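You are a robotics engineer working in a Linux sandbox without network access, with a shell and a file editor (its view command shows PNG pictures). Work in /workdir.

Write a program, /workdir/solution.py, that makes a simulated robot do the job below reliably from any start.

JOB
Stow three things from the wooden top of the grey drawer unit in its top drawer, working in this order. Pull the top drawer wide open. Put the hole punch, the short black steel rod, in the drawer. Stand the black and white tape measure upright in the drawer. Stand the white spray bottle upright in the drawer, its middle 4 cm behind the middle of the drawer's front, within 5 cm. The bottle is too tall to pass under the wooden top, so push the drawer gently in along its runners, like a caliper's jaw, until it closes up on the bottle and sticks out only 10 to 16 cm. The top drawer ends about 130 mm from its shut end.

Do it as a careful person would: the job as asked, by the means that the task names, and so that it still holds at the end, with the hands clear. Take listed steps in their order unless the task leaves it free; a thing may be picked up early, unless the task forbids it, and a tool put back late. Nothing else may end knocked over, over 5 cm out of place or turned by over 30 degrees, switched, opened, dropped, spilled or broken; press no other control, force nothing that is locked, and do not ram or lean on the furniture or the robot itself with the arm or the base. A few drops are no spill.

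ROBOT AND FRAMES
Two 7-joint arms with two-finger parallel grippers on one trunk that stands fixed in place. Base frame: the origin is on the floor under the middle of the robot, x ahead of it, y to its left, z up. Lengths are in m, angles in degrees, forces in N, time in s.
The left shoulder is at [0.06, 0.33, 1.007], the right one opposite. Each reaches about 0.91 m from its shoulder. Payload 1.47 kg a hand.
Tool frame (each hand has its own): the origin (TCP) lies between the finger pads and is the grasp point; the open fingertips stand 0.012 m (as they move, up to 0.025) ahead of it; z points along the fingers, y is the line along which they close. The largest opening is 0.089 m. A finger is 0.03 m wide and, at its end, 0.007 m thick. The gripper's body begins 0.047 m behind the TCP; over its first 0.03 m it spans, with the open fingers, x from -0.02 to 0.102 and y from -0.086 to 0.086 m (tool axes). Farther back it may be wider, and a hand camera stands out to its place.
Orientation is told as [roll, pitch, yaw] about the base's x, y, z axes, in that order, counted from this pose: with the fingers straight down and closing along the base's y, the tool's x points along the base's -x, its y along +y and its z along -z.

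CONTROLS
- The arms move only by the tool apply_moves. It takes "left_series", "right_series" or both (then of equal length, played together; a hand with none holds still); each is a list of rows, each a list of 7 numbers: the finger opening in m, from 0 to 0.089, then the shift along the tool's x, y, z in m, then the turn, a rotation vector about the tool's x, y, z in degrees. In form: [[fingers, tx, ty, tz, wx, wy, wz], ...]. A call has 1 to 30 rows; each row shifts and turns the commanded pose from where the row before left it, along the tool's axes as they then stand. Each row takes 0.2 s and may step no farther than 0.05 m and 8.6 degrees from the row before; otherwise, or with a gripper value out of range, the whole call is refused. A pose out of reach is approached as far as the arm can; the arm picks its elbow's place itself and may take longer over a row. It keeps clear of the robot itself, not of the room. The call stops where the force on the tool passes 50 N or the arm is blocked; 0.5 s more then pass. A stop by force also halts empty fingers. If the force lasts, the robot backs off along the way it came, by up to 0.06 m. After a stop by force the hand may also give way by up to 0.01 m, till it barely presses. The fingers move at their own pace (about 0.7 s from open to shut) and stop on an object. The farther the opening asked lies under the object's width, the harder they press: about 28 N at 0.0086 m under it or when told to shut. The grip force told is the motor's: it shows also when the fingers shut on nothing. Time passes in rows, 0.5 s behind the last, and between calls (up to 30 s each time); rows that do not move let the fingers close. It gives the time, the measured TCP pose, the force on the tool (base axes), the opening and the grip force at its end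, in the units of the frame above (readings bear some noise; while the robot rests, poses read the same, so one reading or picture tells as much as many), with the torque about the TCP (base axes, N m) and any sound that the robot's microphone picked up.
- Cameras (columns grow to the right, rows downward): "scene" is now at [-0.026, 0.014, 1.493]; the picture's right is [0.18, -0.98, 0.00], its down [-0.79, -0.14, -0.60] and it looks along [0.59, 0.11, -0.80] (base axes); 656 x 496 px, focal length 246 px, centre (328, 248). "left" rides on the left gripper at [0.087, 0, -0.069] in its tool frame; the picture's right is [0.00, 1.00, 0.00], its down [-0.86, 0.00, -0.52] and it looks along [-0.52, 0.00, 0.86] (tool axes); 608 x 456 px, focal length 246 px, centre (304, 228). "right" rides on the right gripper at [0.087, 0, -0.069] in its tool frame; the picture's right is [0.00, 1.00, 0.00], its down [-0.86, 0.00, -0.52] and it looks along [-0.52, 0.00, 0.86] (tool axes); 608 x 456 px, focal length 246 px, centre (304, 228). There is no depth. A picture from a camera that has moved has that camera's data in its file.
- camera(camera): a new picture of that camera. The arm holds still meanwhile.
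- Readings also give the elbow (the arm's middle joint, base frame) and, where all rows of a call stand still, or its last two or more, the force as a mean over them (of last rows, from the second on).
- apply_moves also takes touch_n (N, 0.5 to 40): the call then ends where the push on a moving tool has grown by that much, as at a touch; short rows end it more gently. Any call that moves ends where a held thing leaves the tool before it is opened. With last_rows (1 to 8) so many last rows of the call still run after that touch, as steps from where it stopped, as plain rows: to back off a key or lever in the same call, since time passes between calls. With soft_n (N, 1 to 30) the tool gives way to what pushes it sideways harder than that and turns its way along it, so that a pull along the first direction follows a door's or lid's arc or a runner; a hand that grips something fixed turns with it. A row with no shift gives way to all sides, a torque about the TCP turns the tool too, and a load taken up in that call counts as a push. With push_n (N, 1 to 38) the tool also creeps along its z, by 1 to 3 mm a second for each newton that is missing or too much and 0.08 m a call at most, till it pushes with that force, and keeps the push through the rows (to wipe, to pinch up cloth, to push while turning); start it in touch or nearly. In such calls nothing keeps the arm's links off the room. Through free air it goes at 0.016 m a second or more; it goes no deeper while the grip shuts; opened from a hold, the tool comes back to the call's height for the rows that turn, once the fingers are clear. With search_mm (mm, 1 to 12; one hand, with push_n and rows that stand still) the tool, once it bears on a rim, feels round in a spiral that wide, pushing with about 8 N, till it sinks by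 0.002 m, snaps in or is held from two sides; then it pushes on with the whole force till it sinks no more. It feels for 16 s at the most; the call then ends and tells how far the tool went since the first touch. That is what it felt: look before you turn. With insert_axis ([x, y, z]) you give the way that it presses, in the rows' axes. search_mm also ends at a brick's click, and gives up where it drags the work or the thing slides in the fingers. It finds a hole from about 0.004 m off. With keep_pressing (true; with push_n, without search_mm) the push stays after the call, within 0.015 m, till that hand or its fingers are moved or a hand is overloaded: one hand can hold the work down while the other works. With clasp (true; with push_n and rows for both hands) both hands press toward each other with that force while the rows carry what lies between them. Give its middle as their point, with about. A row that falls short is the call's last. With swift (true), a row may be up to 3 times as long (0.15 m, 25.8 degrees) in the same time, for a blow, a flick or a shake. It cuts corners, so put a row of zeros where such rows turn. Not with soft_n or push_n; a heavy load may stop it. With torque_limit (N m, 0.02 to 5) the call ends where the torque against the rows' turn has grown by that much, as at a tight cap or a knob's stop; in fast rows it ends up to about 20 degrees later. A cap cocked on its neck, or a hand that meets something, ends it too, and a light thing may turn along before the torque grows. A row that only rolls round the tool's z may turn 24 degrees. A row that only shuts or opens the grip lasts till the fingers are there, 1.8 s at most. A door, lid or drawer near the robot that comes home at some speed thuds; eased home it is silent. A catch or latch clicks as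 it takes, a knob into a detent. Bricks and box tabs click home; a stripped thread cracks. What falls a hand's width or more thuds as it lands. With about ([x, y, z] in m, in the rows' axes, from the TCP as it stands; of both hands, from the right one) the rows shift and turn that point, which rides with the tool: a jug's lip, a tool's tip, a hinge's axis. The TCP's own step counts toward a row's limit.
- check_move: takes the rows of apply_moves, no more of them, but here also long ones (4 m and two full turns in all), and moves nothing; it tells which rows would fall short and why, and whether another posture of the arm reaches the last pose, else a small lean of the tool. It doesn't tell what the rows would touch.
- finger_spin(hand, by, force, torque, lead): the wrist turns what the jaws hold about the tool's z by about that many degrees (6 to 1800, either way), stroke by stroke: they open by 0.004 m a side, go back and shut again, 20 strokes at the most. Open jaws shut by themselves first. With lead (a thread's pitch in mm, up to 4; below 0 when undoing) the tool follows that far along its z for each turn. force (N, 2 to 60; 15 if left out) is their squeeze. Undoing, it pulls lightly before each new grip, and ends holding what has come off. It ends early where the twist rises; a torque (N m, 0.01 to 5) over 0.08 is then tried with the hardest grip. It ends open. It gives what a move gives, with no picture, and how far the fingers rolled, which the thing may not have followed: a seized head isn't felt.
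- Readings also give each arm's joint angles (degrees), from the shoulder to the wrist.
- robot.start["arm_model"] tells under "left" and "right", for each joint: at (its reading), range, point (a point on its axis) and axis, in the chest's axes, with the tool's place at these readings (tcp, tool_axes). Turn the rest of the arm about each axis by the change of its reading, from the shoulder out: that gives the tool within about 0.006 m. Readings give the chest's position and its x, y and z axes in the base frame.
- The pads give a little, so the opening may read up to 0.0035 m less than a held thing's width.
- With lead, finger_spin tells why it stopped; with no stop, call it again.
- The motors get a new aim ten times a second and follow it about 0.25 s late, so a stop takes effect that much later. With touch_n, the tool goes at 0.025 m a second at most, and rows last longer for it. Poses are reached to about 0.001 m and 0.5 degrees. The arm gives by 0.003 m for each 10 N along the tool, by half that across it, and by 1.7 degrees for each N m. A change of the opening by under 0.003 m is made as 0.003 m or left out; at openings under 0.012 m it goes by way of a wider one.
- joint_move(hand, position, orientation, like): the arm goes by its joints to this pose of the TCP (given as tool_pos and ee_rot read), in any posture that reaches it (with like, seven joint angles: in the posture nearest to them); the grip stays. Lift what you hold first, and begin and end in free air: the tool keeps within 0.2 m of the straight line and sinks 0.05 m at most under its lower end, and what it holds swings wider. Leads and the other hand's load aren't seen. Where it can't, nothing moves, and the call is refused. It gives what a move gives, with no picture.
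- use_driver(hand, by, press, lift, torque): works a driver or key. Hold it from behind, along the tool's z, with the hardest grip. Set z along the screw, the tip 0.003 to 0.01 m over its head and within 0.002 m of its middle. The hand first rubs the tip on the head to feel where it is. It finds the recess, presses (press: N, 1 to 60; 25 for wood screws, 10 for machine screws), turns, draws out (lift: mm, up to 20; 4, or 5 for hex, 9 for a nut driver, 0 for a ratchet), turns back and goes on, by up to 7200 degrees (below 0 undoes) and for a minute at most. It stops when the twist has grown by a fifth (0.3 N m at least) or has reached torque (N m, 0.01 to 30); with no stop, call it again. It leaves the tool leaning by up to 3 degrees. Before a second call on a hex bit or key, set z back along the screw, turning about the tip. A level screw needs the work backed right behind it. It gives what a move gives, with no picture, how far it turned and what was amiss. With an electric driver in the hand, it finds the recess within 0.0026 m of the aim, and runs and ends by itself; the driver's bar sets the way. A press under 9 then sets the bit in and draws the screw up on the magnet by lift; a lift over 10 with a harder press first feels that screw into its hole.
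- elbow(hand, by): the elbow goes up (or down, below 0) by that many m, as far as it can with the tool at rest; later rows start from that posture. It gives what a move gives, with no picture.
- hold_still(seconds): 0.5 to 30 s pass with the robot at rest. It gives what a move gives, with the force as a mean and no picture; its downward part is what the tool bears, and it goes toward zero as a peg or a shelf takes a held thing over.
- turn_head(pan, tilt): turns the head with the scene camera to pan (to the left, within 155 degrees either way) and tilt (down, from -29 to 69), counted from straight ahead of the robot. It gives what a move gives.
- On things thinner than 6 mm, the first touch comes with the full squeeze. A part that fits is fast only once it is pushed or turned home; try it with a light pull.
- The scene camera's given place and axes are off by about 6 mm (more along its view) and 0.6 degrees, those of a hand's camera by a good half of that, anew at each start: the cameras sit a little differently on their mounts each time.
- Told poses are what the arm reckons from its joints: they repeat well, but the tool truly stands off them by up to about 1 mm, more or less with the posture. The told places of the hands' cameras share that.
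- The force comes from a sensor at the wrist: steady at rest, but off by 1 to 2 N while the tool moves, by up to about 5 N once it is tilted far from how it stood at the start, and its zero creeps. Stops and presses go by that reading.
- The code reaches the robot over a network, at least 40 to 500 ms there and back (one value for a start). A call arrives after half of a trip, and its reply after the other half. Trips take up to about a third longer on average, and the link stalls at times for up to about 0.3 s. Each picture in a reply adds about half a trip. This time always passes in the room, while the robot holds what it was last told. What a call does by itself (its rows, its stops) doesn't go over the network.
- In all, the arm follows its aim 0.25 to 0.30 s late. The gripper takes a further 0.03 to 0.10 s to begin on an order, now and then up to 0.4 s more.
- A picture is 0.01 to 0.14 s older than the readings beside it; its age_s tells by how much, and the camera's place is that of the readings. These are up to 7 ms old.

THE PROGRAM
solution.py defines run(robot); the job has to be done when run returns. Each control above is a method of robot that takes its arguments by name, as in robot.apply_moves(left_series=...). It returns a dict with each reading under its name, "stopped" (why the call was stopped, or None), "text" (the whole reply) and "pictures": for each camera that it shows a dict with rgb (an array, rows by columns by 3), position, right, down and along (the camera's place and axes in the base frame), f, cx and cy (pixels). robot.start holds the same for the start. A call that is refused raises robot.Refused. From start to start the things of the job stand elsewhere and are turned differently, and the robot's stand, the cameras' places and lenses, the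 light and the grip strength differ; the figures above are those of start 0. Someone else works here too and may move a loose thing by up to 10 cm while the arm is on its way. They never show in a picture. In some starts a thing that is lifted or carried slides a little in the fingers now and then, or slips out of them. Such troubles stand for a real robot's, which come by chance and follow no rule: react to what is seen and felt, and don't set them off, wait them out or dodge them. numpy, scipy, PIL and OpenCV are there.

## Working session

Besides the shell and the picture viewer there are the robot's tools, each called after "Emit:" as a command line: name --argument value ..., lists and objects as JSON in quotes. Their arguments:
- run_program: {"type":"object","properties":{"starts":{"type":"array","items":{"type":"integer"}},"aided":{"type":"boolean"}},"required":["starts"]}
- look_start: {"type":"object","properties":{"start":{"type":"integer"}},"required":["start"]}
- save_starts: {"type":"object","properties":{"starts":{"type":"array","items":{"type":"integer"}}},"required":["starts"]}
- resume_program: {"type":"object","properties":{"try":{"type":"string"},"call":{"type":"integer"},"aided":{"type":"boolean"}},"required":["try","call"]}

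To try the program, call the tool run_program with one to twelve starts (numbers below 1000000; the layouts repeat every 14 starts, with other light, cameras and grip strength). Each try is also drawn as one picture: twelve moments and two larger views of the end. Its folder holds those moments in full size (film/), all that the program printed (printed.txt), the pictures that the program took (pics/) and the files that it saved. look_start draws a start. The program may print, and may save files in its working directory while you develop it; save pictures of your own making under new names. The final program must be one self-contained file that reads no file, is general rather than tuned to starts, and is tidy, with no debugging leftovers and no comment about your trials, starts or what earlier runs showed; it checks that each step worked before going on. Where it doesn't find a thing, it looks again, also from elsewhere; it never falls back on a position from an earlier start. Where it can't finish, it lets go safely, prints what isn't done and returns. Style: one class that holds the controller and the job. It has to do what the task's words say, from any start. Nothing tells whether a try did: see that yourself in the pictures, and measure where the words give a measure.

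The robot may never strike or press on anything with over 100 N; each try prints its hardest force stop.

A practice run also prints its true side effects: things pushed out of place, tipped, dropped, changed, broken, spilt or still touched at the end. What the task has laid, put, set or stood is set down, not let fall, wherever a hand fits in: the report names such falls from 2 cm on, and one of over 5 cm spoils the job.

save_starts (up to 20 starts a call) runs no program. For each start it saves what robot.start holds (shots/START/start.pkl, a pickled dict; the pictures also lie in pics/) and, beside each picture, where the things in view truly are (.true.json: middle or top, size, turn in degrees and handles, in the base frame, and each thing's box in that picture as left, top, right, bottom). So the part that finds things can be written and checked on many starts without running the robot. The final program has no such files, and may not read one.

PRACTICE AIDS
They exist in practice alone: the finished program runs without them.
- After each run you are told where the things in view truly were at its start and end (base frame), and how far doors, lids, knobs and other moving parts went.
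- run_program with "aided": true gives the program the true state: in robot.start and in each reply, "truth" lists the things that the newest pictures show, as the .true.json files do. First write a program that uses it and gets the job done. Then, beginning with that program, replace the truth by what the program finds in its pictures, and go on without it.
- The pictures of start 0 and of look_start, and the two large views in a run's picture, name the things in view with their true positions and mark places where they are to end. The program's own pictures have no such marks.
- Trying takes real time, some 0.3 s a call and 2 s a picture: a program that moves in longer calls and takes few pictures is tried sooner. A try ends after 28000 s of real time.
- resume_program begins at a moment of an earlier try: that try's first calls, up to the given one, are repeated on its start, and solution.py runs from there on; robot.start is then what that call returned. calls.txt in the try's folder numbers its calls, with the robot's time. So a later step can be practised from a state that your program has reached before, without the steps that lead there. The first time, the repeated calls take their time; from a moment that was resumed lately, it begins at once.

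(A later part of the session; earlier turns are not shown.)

Emit:
run_program --starts '[17,18,20,23]' --aided true

```text
start 17: the program ran to its end; ended at 256 s after 141 calls; force stops 0; side effects: none; picture: runs/018_start17/film.png
truly, at the start (base frame, m): top drawer middle [0.725, -0.05, 0.779], slid to 0.0 (shut 0.0, open 0.475); hole punch middle [0.598, -0.053, 0.901], turned 180.0 degrees; tape measure middle [0.819, -0.09, 0.928], turned 170.0 degrees; spray bottle middle [0.638, 0.154, 1.03], turned -84.0 degrees; spray bottle trigger middle [0.634, 0.191, 1.12], turned to -0.0 degrees (shut 0.0, open 20.0)
truly, at the end (base frame, m): top drawer middle [0.599, -0.05, 0.779], slid to 0.1258 (shut 0.0, open 0.475); spray bottle middle [0.463, -0.047, 0.895], turned -90.0 degrees
truly, parts that move: top drawer slides from 0 (shut) to 475 (open) mm: 0 at the start, 0 to 344.5 on the way, 125.8 at the end; spray bottle trigger turns from 0 (shut) to 20 (open) degrees: -0 at the start, -0 to -0 on the way, -0 at the end; second drawer slides from 0 (shut) to 475 (open) mm: 0 at the start, 0 to 0 on the way, 0 at the end; third drawer slides from 0 (shut) to 475 (open) mm: 0 at the start, 0 to 0 on the way, 0 at the end
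The job is done.

start 18: the program ran to its end; ended at 376 s after 163 calls; force stops 0; side effects: tape measure tipped; picture: runs/018_start18/film.png
truly, at the start (base frame, m): top drawer middle [0.775, 0.0, 0.779], slid to 0.0 (shut 0.0, open 0.475); hole punch middle [0.648, -0.003, 0.901], turned 180.0 degrees; tape measure middle [0.838, 0.003, 0.928], turned -134.0 degrees; spray bottle middle [0.66, 0.21, 1.03], turned 38.0 degrees; spray bottle trigger middle [0.631, 0.187, 1.12], turned to -0.0 degrees (shut 0.0, open 20.0)
truly, at the end (base frame, m): top drawer middle [0.65, 0.0, 0.779], slid to 0.125 (shut 0.0, open 0.475); tape measure middle [0.621, 0.141, 0.795], turned 78.0 degrees; spray bottle middle [0.513, 0.011, 0.895], turned -90.0 degrees; spray bottle trigger middle [0.513, 0.047, 0.986], turned to -0.0 degrees (shut 0.0, open 20.0)
truly, parts that move: top drawer slides from 0 (shut) to 475 (open) mm: 0 at the start, 0 to 394.7 on the way, 125 at the end; spray bottle trigger turns from 0 (shut) to 20 (open) degrees: -0 at the start, -0 to -0 on the way, -0 at the end; second drawer slides from 0 (shut) to 475 (open) mm: 0 at the start, 0 to 0 on the way, 0 at the end; third drawer slides from 0 (shut) to 475 (open) mm: 0 at the start, 0 to 0 on the way, 0 at the end
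Trouble: the right hand did not arrive: stopped in row 18 (right hand): the held thing left the tool.
The job is done.

start 20: the program ran to its end; ended at 280 s after 143 calls; force stops 0; side effects: none; picture: runs/018_start20/film.png
truly, at the start (base frame, m): top drawer middle [0.775, -0.05, 0.779], slid to 0.0 (shut 0.0, open 0.475); hole punch middle [0.648, -0.053, 0.901], turned 180.0 degrees; tape measure middle [0.77, -0.068, 0.928], turned 19.0 degrees; spray bottle middle [0.677, 0.182, 1.03], turned 158.0 degrees; spray bottle trigger middle [0.711, 0.168, 1.12], turned to -0.0 degrees (shut 0.0, open 20.0)
truly, at the end (base frame, m): top drawer middle [0.65, -0.05, 0.779], slid to 0.1251 (shut 0.0, open 0.475); spray bottle middle [0.513, -0.051, 0.895], turned 90.0 degrees; spray bottle trigger middle [0.513, -0.088, 0.986], turned to -0.0 degrees (shut 0.0, open 20.0)
truly, parts that move: top drawer slides from 0 (shut) to 475 (open) mm: 0 at the start, 0 to 395.3 on the way, 125.1 at the end; spray bottle trigger turns from 0 (shut) to 20 (open) degrees: -0 at the start, -0 to -0 on the way, -0 at the end; second drawer slides from 0 (shut) to 475 (open) mm: 0 at the start, 0 to 0 on the way, 0 at the end; third drawer slides from 0 (shut) to 475 (open) mm: 0 at the start, 0 to 0 on the way, 0 at the end
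The job is done.

start 23: the program ran to its end; ended at 310 s after 144 calls; force stops 0; side effects: none; picture: runs/018_start23/film.png
truly, at the start (base frame, m): top drawer middle [0.775, 0.0, 0.779], slid to 0.0 (shut 0.0, open 0.475); hole punch middle [0.648, -0.003, 0.901], turned 180.0 degrees; tape measure middle [0.69, -0.151, 0.928], turned 123.0 degrees; spray bottle middle [0.742, 0.247, 1.03], turned 42.0 degrees; spray bottle trigger middle [0.715, 0.223, 1.12], turned to -0.0 degrees (shut 0.0, open 20.0)
truly, at the end (base frame, m): top drawer middle [0.65, 0.0, 0.779], slid to 0.125 (shut 0.0, open 0.475); spray bottle middle [0.513, 0.003, 0.895], turned -91.0 degrees
truly, parts that move: top drawer slides from 0 (shut) to 475 (open) mm: 0 at the start, 0 to 394.4 on the way, 125 at the end; spray bottle trigger turns from 0 (shut) to 20 (open) degrees: -0 at the start, -0 to -0 on the way, -0 at the end; second drawer slides from 0 (shut) to 475 (open) mm: 0 at the start, 0 to 0 on the way, 0 at the end; third drawer slides from 0 (shut) to 475 (open) mm: 0 at the start, 0 to 0 on the way, 0 at the end
The job is done.
```

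```bash
cd /workdir; ls runs | tail -8; grep -v "^  *[0-9]" runs/018_start18/log.txt | grep -v CHECK | cut -c1-220 | head -120
```

```text
017_start22
017_start23
017_start24
017_start25
018_start17
018_start18
018_start20
018_start23
UNIT [11.6, 3.7, 1.2]
SURVEY 8 open 0.0000/0.0 hole @[0.108, 0.002, 0.0] e[11, 9, 1] 3° tilt88 up1.0 | tape @[0.304, 0.007, 0.0] e[17, 8, 2] -2° tilt1 up1.0 BAD | spray@[0.119, 0.214, 0.0] e[7, 6, 1] 2° tilt0 up1.0 ['spra 429', 'tape 72', 'ho
UNIT [0.0, 3.7, 0.0]
SURVEY 11 open 0.3948/0.3946 hole @[0.107, 0.0, 0.0] e[-1, 7, 0] 3° tilt88 up1.0 | tape @[0.304, 0.005, 0.0] e[6, 6, 0] -1° tilt1 up1.0 | spray@[0.121, 0.213, 0.0] e[-2, 5, 0] 2° tilt0 up1.0 ['spra 442', 'tape 69', 'hole
PLAN hole punch left z [0.01, -0.17, -0.98] x [0.05, -0.98, 0.17] [0.0, 0.0, 0.006] 0.012 skew 0 cpu 1.2
INSPECT 12 hole @[0.107, -0.002, 0.0] e[-1, 5, 0] 3° tilt88 up1.0 sc 11.5 ag 0.91 mv 2 before [-1, 7, 0] 3° tilt88 up1.0
INSPECT 13 hole @[0.107, -0.003, 0.0] e[-1, 4, 0] 3° tilt88 up1.0 sc 11.1 ag 0.91 mv 1 before [-1, 5, 0] 3° tilt88 up1.0
INSPECT 14 hole @[0.107, -0.004, 0.0] e[-1, 3, 0] 3° tilt88 up1.0 sc 10.5 ag 0.81 mv 1 before [-1, 4, 0] 3° tilt88 up1.0
  JM left 149.6 [-2.4, -52.0, -16.6, 123.4, 10.9, 92.6, 122.6] None
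SURVEY 17 open 0.3948/0.3946 hole @[-0.091, -0.13, -0.135] e[0, 4, 0] 4° tilt88 up1.0 | tape @[0.303, 0.005, 0.0] e[5, 6, 0] -2° tilt1 up1.0 | spray@[0.121, 0.213, 0.0] e[-2, 5, 0] 2° tilt0 up1.0 ['spra 441', 'tape 71', 
PLAN tape measure right z [0.56, 0.53, -0.64] x [0.47, 0.44, 0.77] [0.0, 0.0, 0.035] 0.032 skew 0 cpu 0.8
INSPECT 18 tape @[0.294, -0.004, 0.0] e[-4, -3, 0] -1° tilt1 up1.0 sc 27.4 ag 0.92 mv 13 before [5, 6, 0] -2° tilt1 up1.0
INSPECT 19 tape @[0.294, -0.004, 0.0] e[-4, -3, 0] -1° tilt1 up1.0 sc 36.2 ag 0.93 mv 0 before [-4, -3, 0] -1° tilt1 up1.0
INSPECT 20 tape @[0.294, -0.004, 0.0] e[-4, -3, 0] -1° tilt1 up1.0 sc 47.5 ag 0.94 mv 0 before [-4, -3, 0] -1° tilt1 up1.0
Trouble: the right hand did not arrive: stopped in row 18 (right hand): the held thing left the tool.
  JM right 199.9 [-2.2, -51.8, -16.7, 123.3, 11.0, 92.6, 122.5] None
SURVEY 23 open 0.3948/0.3947 hole @[-0.091, -0.13, -0.135] e[0, 4, 0] 4° tilt88 up1.0 | tape up0.0 tilt90 centre e[-1, 5, 0] | spray@[0.121, 0.213, 0.0] e[-2, 5, 0] 2° tilt0 up1.0 ['spra 442', 'tape 31', 'hole 24'] cpu 4
PLAN tape measure left z [0.43, 0.64, -0.64] x [0.36, 0.53, 0.77] [0.0, 0.0, 0.03] 0.072 skew 0 cpu 1.0
INSPECT 24 tape up0.0 tilt90 centre e[1, 1, 0] sc 11.8 ag 0.46 mv 3 before [-1, 5, 0]
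INSPECT 25 tape up0.0 tilt90 centre e[2, 1, 0] sc 12.2 ag 0.47 mv 2 before [1, 1, 0]
INSPECT 26 tape up0.0 tilt90 centre e[2, 3, 0] sc 16.5 ag 0.62 mv 2 before [2, 1, 0]
MOVED 235.8 tape measure (0.35, 0.134, 0.796, 77.0, 93) -> (0.351, 0.141, 0.795, 78.0, 101)
  JM left 248.0 [-2.3, -52.1, -16.6, 123.6, 10.8, 92.5, 122.7] None
SURVEY 29 open 0.3948/0.3947 hole @[-0.091, -0.13, -0.135] e[0, 4, 0] 4° tilt88 up1.0 | tape up1.0 tilt101 centre e[-1, -8, -2] | spray@[0.121, 0.213, 0.0] e[-2, 5, 0] 2° tilt0 up1.0 ['spra 445', 'tape 64', 'hole 24'] cp
PLAN spray bottle left z [0.38, 0.32, -0.87] x [-0.66, -0.56, -0.5] [-0.007, 0.0, 0.259] 0.027 skew 0 cpu 1.3
INSPECT 32 spray@[0.123, 0.213, 0.0] e[0, 5, 0] 2° tilt0 up1.0 sc 434.6 ag 0.87 mv 2 before [-2, 5, 0] 2° tilt0 up1.0
INSPECT 35 spray@[0.123, 0.213, 0.0] e[0, 5, 0] 2° tilt0 up1.0 sc 486.3 ag 0.87 mv 0 before [0, 5, 0] 2° tilt0 up1.0
INSPECT 38 spray@[0.123, 0.213, 0.0] e[0, 5, 0] 2° tilt0 up1.0 sc 617.3 ag 0.87 mv 0 before [0, 5, 0] 2° tilt0 up1.0
LOAD 41 spray@[0.125, 0.215, 0.021] e[3, 4, -3] 1° tilt1 up1.0 seen tilt 0.2 sc 524.0 ag 0.91 mv 6 nominal [0, 1, 1] 1° tilt1 up1.0
  JM left 324.8 [-2.3, -52.0, -16.6, 123.5, 10.8, 92.5, 122.6] None
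SURVEY 44 open 0.3948/0.3947 hole @[-0.091, -0.13, -0.135] e[0, 4, 0] 4° tilt88 up1.0 | tape up1.0 tilt101 centre e[-1, -8, -2] | spray@[-0.293, 0.002, -0.135] e[2, -1, 0] -0° tilt0 up1.0 ['spra 131', 'tape 59', 'hole 23
SURVEY 47 open 0.1254/0.125 hole @[0.179, -0.13, -0.135] e[0, 4, 0] 4° tilt88 up1.0 | tape up1.0 tilt101 centre e[-2, -8, -2] | spray@[-0.024, 0.002, -0.135] e[3, -1, 0] -0° tilt0 up1.0 ['spra 272'] cpu 2.1
The job is done.
```

```bash
cd /workdir; sed -n 1,420p dev/stow.py
```

```text
"""Stow a hole punch, a tape measure and a spray bottle in the top drawer of a drawer unit.

Things are found by drawing simple models of them into the pictures and moving each model till its colours fit.
Moves are planned against boxes and balls that bound the furniture, the things and the arms. After every step
the robot looks again and takes up the first step that does not hold.

Poses are 4 x 4 matrices in the frame of the unit: its origin is the middle of the wooden top's upper front edge,
x points into the unit, y to the left and z up. Lengths are in m, angles in degrees, forces in N.
"""
import collections
import functools
import itertools

import cv2
import numpy as np
from numpy.linalg import inv, norm
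from scipy.spatial.transform import Rotation


# ---- Geometry ----

def shift(x=0.0, y=0.0, z=0.0):
    pose = np.eye(4)
    pose[:3, 3] = x, y, z
    return pose


def turn(axis, degrees):
    i, j = {"x": (1, 2), "y": (2, 0), "z": (0, 1)}[axis]
    pose = np.eye(4)
    pose[i, i] = pose[j, j] = np.cos(np.radians(degrees))
    pose[j, i] = np.sin(np.radians(degrees))
    pose[i, j] = -pose[j, i]
    return pose


def aim(position, heading=0.0, tilt=0.0, roll=0.0):
    """Tool pose whose fingers lean by tilt from straight down toward heading."""
    down = np.diag([-1.0, 1.0, -1.0, 1.0])
    return shift(*position) @ turn("z", heading) @ turn("y", -tilt) @ down @ turn("z", roll)


def carry_points(poses, points):
    return points @ np.swapaxes(poses[..., :3, :3], -1, -2) + poses[..., None, :3, 3]


def apart(a, b):
    """Distance and angle between poses."""
    cosine = (np.sum(a[..., :3, :3] * b[..., :3, :3], axis=(-1, -2)) - 1) / 2
    return norm(a[..., :3, 3] - b[..., :3, 3], axis=-1), np.degrees(np.arccos(np.clip(cosine, -1, 1)))


def direction(vectors):
    return vectors / np.maximum(norm(vectors, axis=-1, keepdims=True), 1e-9)


def dot(a, b):
    return np.sum(a * b, axis=-1)


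def across(vectors, normal):
    """Directions of the vectors' parts that are square to normal."""
    return direction(vectors - normal * dot(vectors, normal)[..., None])


def angle_between(a, b):
    return np.degrees(np.arccos(np.clip(dot(a, b), -1, 1)))


def block(low, high, pose=np.eye(4), margin=0.0):
    """Box as its middle's pose and its half sizes."""
    low, high = np.array(low, float), np.array(high, float)
    return pose @ shift(*(low + high) / 2), (high - low) / 2 + margin


def lattice(*axes):
    return np.array(list(itertools.product(*axes)), float)


def rings(*sections):
    """Points round a body whose sections (z, half length, half width) are ovals."""
    angles = np.linspace(0, 2 * np.pi, 16, endpoint=False)
    return np.array([(a * np.cos(t), b * np.sin(t), z) for z, a, b in sections for t in angles])


def slab(outline, *ys):
    """Points of a plate with this outline (x, z) between the given y."""
    return np.array([(x, y, z) for x, z in outline for y in ys])


def arc(radius, height, degrees):
    return [(radius * np.cos(t), height + radius * np.sin(t)) for t in np.radians(np.arange(0, degrees + 1, 20))]


def ramp(values, low, high):
    return np.clip((values - low) / (high - low), 0, 1)


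def square(radius):
    return np.ones((2 * int(radius) + 1,) * 2, np.uint8)


def first(entry):
    return entry[0]


def climb(score, state, moves, rounds):
    """Pattern search: make any move that raises the score, with ever smaller steps."""
    best, size = score(state), 1.0
    for _ in range(60):
        before = best
        for move, sign in itertools.product(moves, (1, -1)):
            trial = move(state, sign * size)
            value = score(trial)
            if value > best:
                best, state = value, trial
        if best == before:
            size /= 2
            if size < 0.5 ** rounds:
                break
    return best, state


# ---- The robot and the drawer unit ----

HANDS = {"left": 1, "right": -1}
CAMERAS = (*HANDS, "scene")
OPEN = 0.088
UPPER_ARM, FOREARM, WRIST_OFFSET, HAND_LENGTH = 0.298, 0.351, 0.076, 0.247
STAND_EDGE = 0.16
PARKED_JOINTS = [0, -50, -16, 123, 12, 93, 122]

TOP_HEIGHT, TOP_DEPTH, TOP_HALF_WIDTH, TOP_THICKNESS = 0.9, 0.598, 0.308, 0.021
FRONT_FACE, FRONT_THICKNESS, FRONT_TOP = 0.028, 0.032, -0.029
HANDLE_LEVEL, FLOOR_LEVEL, WALL_TOP, INNER_HALF_WIDTH = -0.0955, -0.135, -0.058, 0.257
TOP_POINTS = lattice(np.linspace(0, TOP_DEPTH, 12), np.linspace(-1, 1, 12) * TOP_HALF_WIDTH, (-TOP_THICKNESS, 0))
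WORK_DEPTH = 0.4

BOTTLE_SETBACK, LIFT, TRIES = 0.04, 0.025, 10
YAWS = range(0, 360, 15)


# ---- The things ----

PUNCH, TAPE, BOTTLE = "hole punch", "tape measure", "spray bottle"

# What a pixel counts for a part's paint, by what lies behind the part and by what the pixel shows: wood, white,
# black, orange, and a thin dark streak. The margin round a thing is bare, unlike that round a shadow.
BLANK, WHITE, BLACK, ORANGE, PRINTED, MARGIN, STREAK, STREAK_MARGIN = range(8)
EVIDENCE = {
    "room": {WHITE: (-0.5, 0, -0.3, -0.5, 0), ORANGE: (-1, -1, -1, 3, 0)},
    "top": {WHITE: (-1, 1, 0.3, 0, 0), BLACK: (-1, 0.4, 1, -1, 0), ORANGE: (-1, -1, -1, 3, 0),
            PRINTED: (-0.3, 1, 0.7, 1, 0), MARGIN: (0, -0.4, -0.4, 0, 0),
            STREAK: (-0.2, 0.3, 0, -1, 1.2), STREAK_MARGIN: (0, -0.2, -0.2, 0, -0.5)},
    "drawer": {WHITE: (-0.5, 0, -0.3, 0, 0), BLACK: (-1, -0.7, 1, -1, 0), ORANGE: (0, -1, -1, 3, 0),
               PRINTED: (0.6, 0, 0, 1, 0), MARGIN: (0, 0, -0.5, 0, 0),
               STREAK: (-1, -0.2, -0.2, -1, 1.2), STREAK_MARGIN: (0, 0, 0, 0, -0.5)},
}


def make_grip(pose, width, gap, cost, skew=0):
    """A way to take a thing: the tool's pose on it, its width there and the opening that goes over it.

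    A thing that is taken askew turns to the jaws as they shut."""
    return {"pose": turn("z", skew) @ pose, "width": width, "gap": gap, "cost": cost, "skew": skew}


def on_head(heading, tilt, roll):
    """Tool pose whose fingertips are on the bottle's axis and just clear of its collar."""
    sine, cosine = np.sin(np.radians(tilt)), np.cos(np.radians(tilt))
    return turn("z", heading) @ aim((-0.015 * sine, 0, 0.2295 + 0.0256 * cosine + 0.015 * sine), 0, tilt, roll)


def tipped(lean):
    """Pose of the bottle when it leans by this angle over a long edge of its base."""
    edge = shift(y=-np.copysign(0.028, lean))
    return edge @ turn("x", lean) @ inv(edge)


def lean_of(pose):
    return np.degrees(np.arctan2(pose[2, 1], pose[2, 2]))


ROD = rings((-0.047, 0.6, 0.6), (-0.03, 1, 1), (0.047, 1, 1))[:, ::-1]
CASE = slab(arc(0.035, -0.0015, 180) + [(-0.035, -0.0335), (0.035, -0.0335)], -0.014, 0.014)
ROD_MIDDLE, CASE_MIDDLE = (0, 0, 0.006), (0, 0, 0.0335)

# A thing's frame lies in the middle of its underside, x along its length. "boxes" and "balls" bound it. "rests"
# are the ways it can stand or lie. "parts" and "margin" are painted convex bodies, and "mark" is the paint, middle
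# and radius of its most telling part. To count as seen it needs the "least score" (from afar, from close by) and,
# from close by, the "least agreement" (on the top, in the drawer).
THINGS = {
    PUNCH: {
        "boxes": [((-0.048, -0.008, 0), (0.048, 0.008, 0.015))],
        "balls": [(x, 0, 0.008, 0.008) for x in np.linspace(-0.042, 0.042, 7)],
        "grips": [make_grip(aim(ROD_MIDDLE, heading, tilt, roll), 0.012, 0.042, tilt / 25 + abs(skew) / 10, skew)
                  for heading in (0, 180) for skew in (0, -20, 20)
                  for tilt in range(0, 41, 10) for roll in (0, 180) if tilt or not heading],
        "rests": [np.eye(4)],
        "parts": [(STREAK, ROD * (1, 0.005, 0.005) + ROD_MIDDLE)],
        "margin": [(STREAK_MARGIN, lattice((-0.065, 0.065), (-0.024, 0.024), (0,)) + ROD_MIDDLE),
                   (BLANK, ROD * (1.1, 0.011, 0.011) + ROD_MIDDLE)],
        "mark": (STREAK, ROD_MIDDLE, 0.006),
        "least score": (12, 2.5),
        "least agreement": (0.4, 0.4),
    },
    TAPE: {
        "boxes": [((-0.036, -0.016, 0), (0.036, 0.016, 0.067))],
        "balls": [(x, 0, z, 0.017) for x in (-0.022, 0, 0.022) for z in (0.017, 0.05)],
        "grips": [
            *(make_grip(aim((0, 0, height), heading + side, tilt, roll), width, gap, cost + tilt / 60)
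              for heading, height, width, gap, cost in ((0, 0.035, 0.032, 0.077, 0), (90, 0.03, 0.072, OPEN, 1.5))
              for side in (0, 180) for tilt in range(0, 181, 10) for roll in (0, 180) if tilt or not side),
            *(make_grip(shift(*CASE_MIDDLE) @ turn("x", side) @ aim((0, 0, 0), heading, tilt, roll), 0.067, OPEN,
                        2 + tilt / 60)
              for side in (90, -90) for heading in (0, 180) for tilt in (0, 20, 40) for roll in (0, 180))],
        "rests": [np.eye(4), *(shift(z=0.016) @ turn("x", side) @ inv(shift(*CASE_MIDDLE)) for side in (90, -90))],
        "parts": [(BLACK, CASE + CASE_MIDDLE),
                  *((WHITE, slab(arc(0.025, 0.033, 340), y)) for y in (-0.016, 0.016)),
                  *((PRINTED, slab(arc(0.019, 0.033, 340), y)) for y in (-0.017, 0.017)),
                  (WHITE, slab([(0.014, 0.066), (0.022, 0.066), (0.029, 0.058), (0.026, 0.054)], -0.007, 0.007))],
        "margin": [(MARGIN, CASE * (1.5, 2, 1.5) + CASE_MIDDLE), (BLANK, CASE * (1.15, 1.3, 1.15) + CASE_MIDDLE)],
        "mark": (BLACK, CASE_MIDDLE, 0.02),
        "least score": (30, 5),
        "least agreement": (0.4, 0.4),
    },
    BOTTLE: {
        "boxes": [((-0.055, -0.032, 0), (0.055, 0.032, 0.13)), ((-0.04, -0.027, 0.13), (0.04, 0.027, 0.195)),
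                  ((-0.062, -0.019, 0.195), (0.044, 0.019, 0.272))],
        "balls": [*((x, 0, z, 0.029) for x in (-0.025, 0.025) for z in (0.029, 0.07, 0.11)),
                  (0, 0, 0.16, 0.025), (0, 0, 0.2, 0.02), (-0.04, 0, 0.21, 0.012),
                  *((x, 0, 0.25, 0.02) for x in (-0.042, -0.01, 0.024))],
        "grips": [
            *(make_grip(on_head(heading, tilt, roll), 0.027, 0.072, tilt / 45 + abs(skew) / 12, skew)
              for heading in (0, 180) for skew in (0, -20, 20)
              for tilt in range(0, 81, 10) for roll in (0, 180) if tilt or heading),
            *(make_grip(aim((0, 0, 0.19), 180 + side, tilt, roll) @ shift(z=-0.008), 0.031, 0.076, 4 + abs(side) / 50)
              for side in (0, -25, 25, -50, 50) for tilt in (65, 80, 90) for roll in (0, 180))],
        "rests": [np.eye(4), *(tipped(side * lean) for lean in (90, 82, 75, 67, 58, 47, 30) for side in (1, -1))],
        "parts": [(PRINTED, rings((0.002, 0.051, 0.028), (0.1, 0.052, 0.029))),
                  (WHITE, rings((0.1, 0.052, 0.029), (0.135, 0.038, 0.023))),
                  (WHITE, rings((0.135, 0.038, 0.023), (0.172, 0.014, 0.013))),
                  (WHITE, rings((0.172, 0.013, 0.013), (0.205, 0.013, 0.013))),
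                  (ORANGE, rings((0.205, 0.0155, 0.0155), (0.225, 0.0155, 0.0155))),
                  (ORANGE, rings((0.225, 0.01, 0.01), (0.236, 0.01, 0.01))),
                  (WHITE, slab([(-0.044, 0.242), (-0.044, 0.268), (0.03, 0.269), (0.04, 0.24), (0, 0.236)],
                               -0.013, 0.013)),
                  (ORANGE, lattice((-0.058, -0.044), (-0.009, 0.009), (0.246, 0.264))),
                  (ORANGE, slab([(-0.046, 0.198), (-0.041, 0.198), (-0.028, 0.24), (-0.04, 0.242)], -0.006, 0.006))],
        "margin": [],
        "mark": (ORANGE, (0, 0, 0.22), 0.012),
        "least score": (45, 8),
        "least agreement": (0.55, 0.2),
    },
}


class Stower:
    """The controller and the job."""

    def __init__(self, robot):
        self.robot = robot
        self.state = dict(robot.start)
        self.jaws = {hand: OPEN for hand in HANDS}
        self.unit, self.unit_touched = np.eye(4), False
        self.opening, self.ajar = 0.0, False
        self.places, self.set_down = {}, set()
        self.held, self.tare = None, 0.0
        self.tries, self.misses = collections.Counter(), collections.defaultdict(list)
        self.wood_tones = {camera: (0.22, -0.38) for camera in CAMERAS}
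        self.offsets = {camera: np.zeros(2) for camera in CAMERAS}

    # ---- Moving the arms ----

    def call(self, control, **arguments):
        try:
            reply = getattr(self.robot, control)(**arguments)
        except self.robot.Refused as refusal:
            raise RuntimeError(f"{control} was refused ({refusal})") from None
        self.state.update(reply)
        return reply

    def tool(self, hand):
        roll, pitch, yaw = self.state[f"{hand}_ee_rot"]
        pose = turn("z", yaw) @ turn("y", pitch) @ turn("x", roll) @ aim((0, 0, 0))
        return inv(self.unit) @ shift(*self.state[f"{hand}_tool_pos"]) @ pose

    def width(self, hand):
        return self.state[f"{hand}_gripper_width"]

    def weight(self, hand):
        return -self.state[f"{hand}_force"][2]

    def rows(self, hand, path, stride, swing):
        """Rows that take the tool through the poses of path."""
        rows, here = [], self.tool(hand)
        for there in path:
            offset = there[:3, 3] - here[:3, 3]
            rotation = Rotation.from_matrix(here[:3, :3].T @ there[:3, :3]).as_rotvec()
            count = int(max(norm(offset) / stride, np.degrees(norm(rotation)) / swing)) + 1
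            for k in range(count):
                axes = here[:3, :3] @ Rotation.from_rotvec(rotation * k / count).as_matrix()
                rows.append([self.jaws[hand], *(axes.T @ offset / count).tolist(),
                             *np.degrees(rotation / count).tolist()])
            here = there
        return rows

    def reachable(self, hand, path):
        try:
            reply = self.robot.check_move(**{f"{hand}_series": self.rows(hand, path, 1.0, 180)})
        except self.robot.Refused:
            return False
        return "fall short" not in reply["text"]

    def glide(self, hand, path, stride=0.035, swing=8.0, **options):
        """Follow path; returns why the arm stopped early, or None."""
        rows = self.rows(hand, path, stride, swing)
        for begin in range(0, len(rows), 30):
            stopped = self.call("apply_moves", **{f"{hand}_series": rows[begin:begin + 30]}, **options)["stopped"]
            if stopped:
                return stopped
        return None

    def move(self, hand, path, **options):
        """Follow path to its end, or raise."""
        stopped = self.glide(hand, path, **options)
        distance, angle = apart(self.tool(hand), path[-1])
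        if stopped or distance > 0.012 or angle > 5:
            raise RuntimeError(f"the {hand} hand did not arrive: {(stopped or 'out of reach').split(';')[0]}")

    def feel(self, hand, goal, newtons=3.0):
        """Go toward goal until the tool meets something; tells whether it did."""
        return bool(self.glide(hand, [goal], 0.005, touch_n=newtons))

    def set_jaws(self, hand, width, **options):
        self.jaws[hand] = float(width)
        self.call("apply_moves", **{f"{hand}_series": [[self.jaws[hand], 0, 0, 0, 0, 0, 0]] * 2}, **options)
        return self.width(hand)

    def travel(self, hand, goal):
        """Go to goal by a clear route; False if there is none."""
        for path in self.routes(hand, self.tool(hand), goal, self.jaws[hand]):
            if self.reachable(hand, path):
                self.move(hand, path)
                return True
        return False

    def parking(self, hand):
        """Pose beside the drawer, out of the head's view, from which the hand's camera sees the top."""
        side = HANDS[hand]
        return inv(self.unit) @ aim((0.3, 0.38 * side, 1.2), -45 * side, 28)

    def parked(self, hand):
        distance, angle = apart(self.tool(hand), self.parking(hand))
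        return distance < 0.02 and angle < 8

    def park(self, but=None):
        """Park the hands, except the one named, each in its usual posture."""
        for hand in HANDS:
            if hand == but or self.parked(hand):
                continue
            self.jaws[hand] = OPEN
            if not self.travel(hand, self.parking(hand)):
                self.feel(hand, shift(z=max(0.02, 0.35 - self.tool(hand)[2, 3])) @ self.tool(hand), 10)
            twisted = np.abs(np.subtract(self.state[f"{hand}_joint angles"], PARKED_JOINTS)).max() > 25
            if twisted or not self.parked(hand):
                pose = self.unit @ self.parking(hand) @ inv(aim((0, 0, 0)))
                self.call("joint_move", hand=hand, position=pose[:3, 3].tolist(), like=PARKED_JOINTS,
                          orientation=Rotation.from_matrix(pose[:3, :3]).as_euler("xyz", degrees=True).tolist())

    # ---- The robot's shape and the room's ----

    @staticmethod
    def fingertip(width):
        """How far the fingertips stand ahead of the TCP at this opening."""
        return np.sqrt(0.055 ** 2 - (width / 2 - 0.008) ** 2) - 0.0294

    def hand_balls(self, width):
        """Spheres (x, y, z, radius) that cover the hand, in the tool frame."""
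        tip, half = self.fingertip(width), width / 2
        side = [(x, half + 0.004, tip - 0.004, 0.004) for x in (-0.012, 0, 0.012)]
        side += [(x, half + 0.007, tip - back, 0.008) for x in (-0.009, 0.009) for back in (0.018, 0.034)]
        side += [(0, half + 0.014, tip - 0.052, 0.015), (0, 0.041 + 0.4 * width, -0.045 - 0.3 * width, 0.015),
                 (-0.01, 0.04, -0.06, 0.015), (0.02, 0.04, -0.06, 0.015),
                 (0.005, 0.024, -0.08, 0.035), (0.003, 0.018, -0.115, 0.04), (0, 0.014, -0.15, 0.042)]
        middle = [(-0.044, 0, -0.097, 0.026), (0.087, 0, -0.078, 0.028), (0.055, 0, -0.1, 0.016),
                  (0, 0, -0.19, 0.046), (0, 0, -0.23, 0.046), (0, 0, -0.27, 0.046)]
        return np.array(side + [(x, -y, z, r) for x, y, z, r in side] + middle)

    def from_base(self, point):
        return carry_points(inv(self.unit), np.array([point]))[0]

    def shoulder(self, hand):
        start = self.robot.start
        return self.from_base(np.add(start["arm_model"][hand]["point"][1], start["chest position"]))

    def posture(self, hand, poses):
        """Wrist, elbow, the last joint's angle from its stop, and the cost of the arm's strain."""
        shoulder, axis = self.shoulder(hand), poses[..., :3, 2]
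        heel = poses[..., :3, 3] - HAND_LENGTH * axis
        span = norm(heel + WRIST_OFFSET * across(shoulder - heel, axis) - shoulder, axis=-1)
        elbow = shoulder + (0, 0, 0.1)
        for _ in range(3):
            crank = across(elbow - heel, axis)
            wrist = heel + WRIST_OFFSET * crank
            line, length = direction(wrist - shoulder), norm(wrist - shoulder, axis=-1, keepdims=True)
            along = np.clip((length ** 2 + UPPER_ARM ** 2 - FOREARM ** 2) / (2 * length), -UPPER_ARM, UPPER_ARM)
            elbow = shoulder + along * line + np.sqrt(UPPER_ARM ** 2 - along ** 2) * across(np.eye(3)[2], line)
        twist = np.degrees(np.arctan2(dot(crank, poses[..., :3, 1]), dot(crank, poses[..., :3, 0]))) % 360
        forearm = direction(wrist - elbow)
        bend = angle_between(direction(heel - elbow), axis)
        roll = angle_between(across(axis, forearm), across(shoulder - elbow, forearm))
        strain = (np.maximum(span - 0.6, 0) / 0.03 + np.maximum(0.3 - span, 0) / 0.05
                  + np.maximum(np.abs(twist - 180) - 135, 0) / 20
                  + np.maximum(25 - bend, 0) / 15 + np.maximum(bend - 125, 0) / 20
                  + np.maximum(roll - 75, 0) / 20)
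        return wrist, elbow, twist, np.where((span > 0.643) | (span < 0.2), np.inf, strain)

    def inner_face(self):
        return FRONT_FACE + FRONT_THICKNESS - self.opening
```

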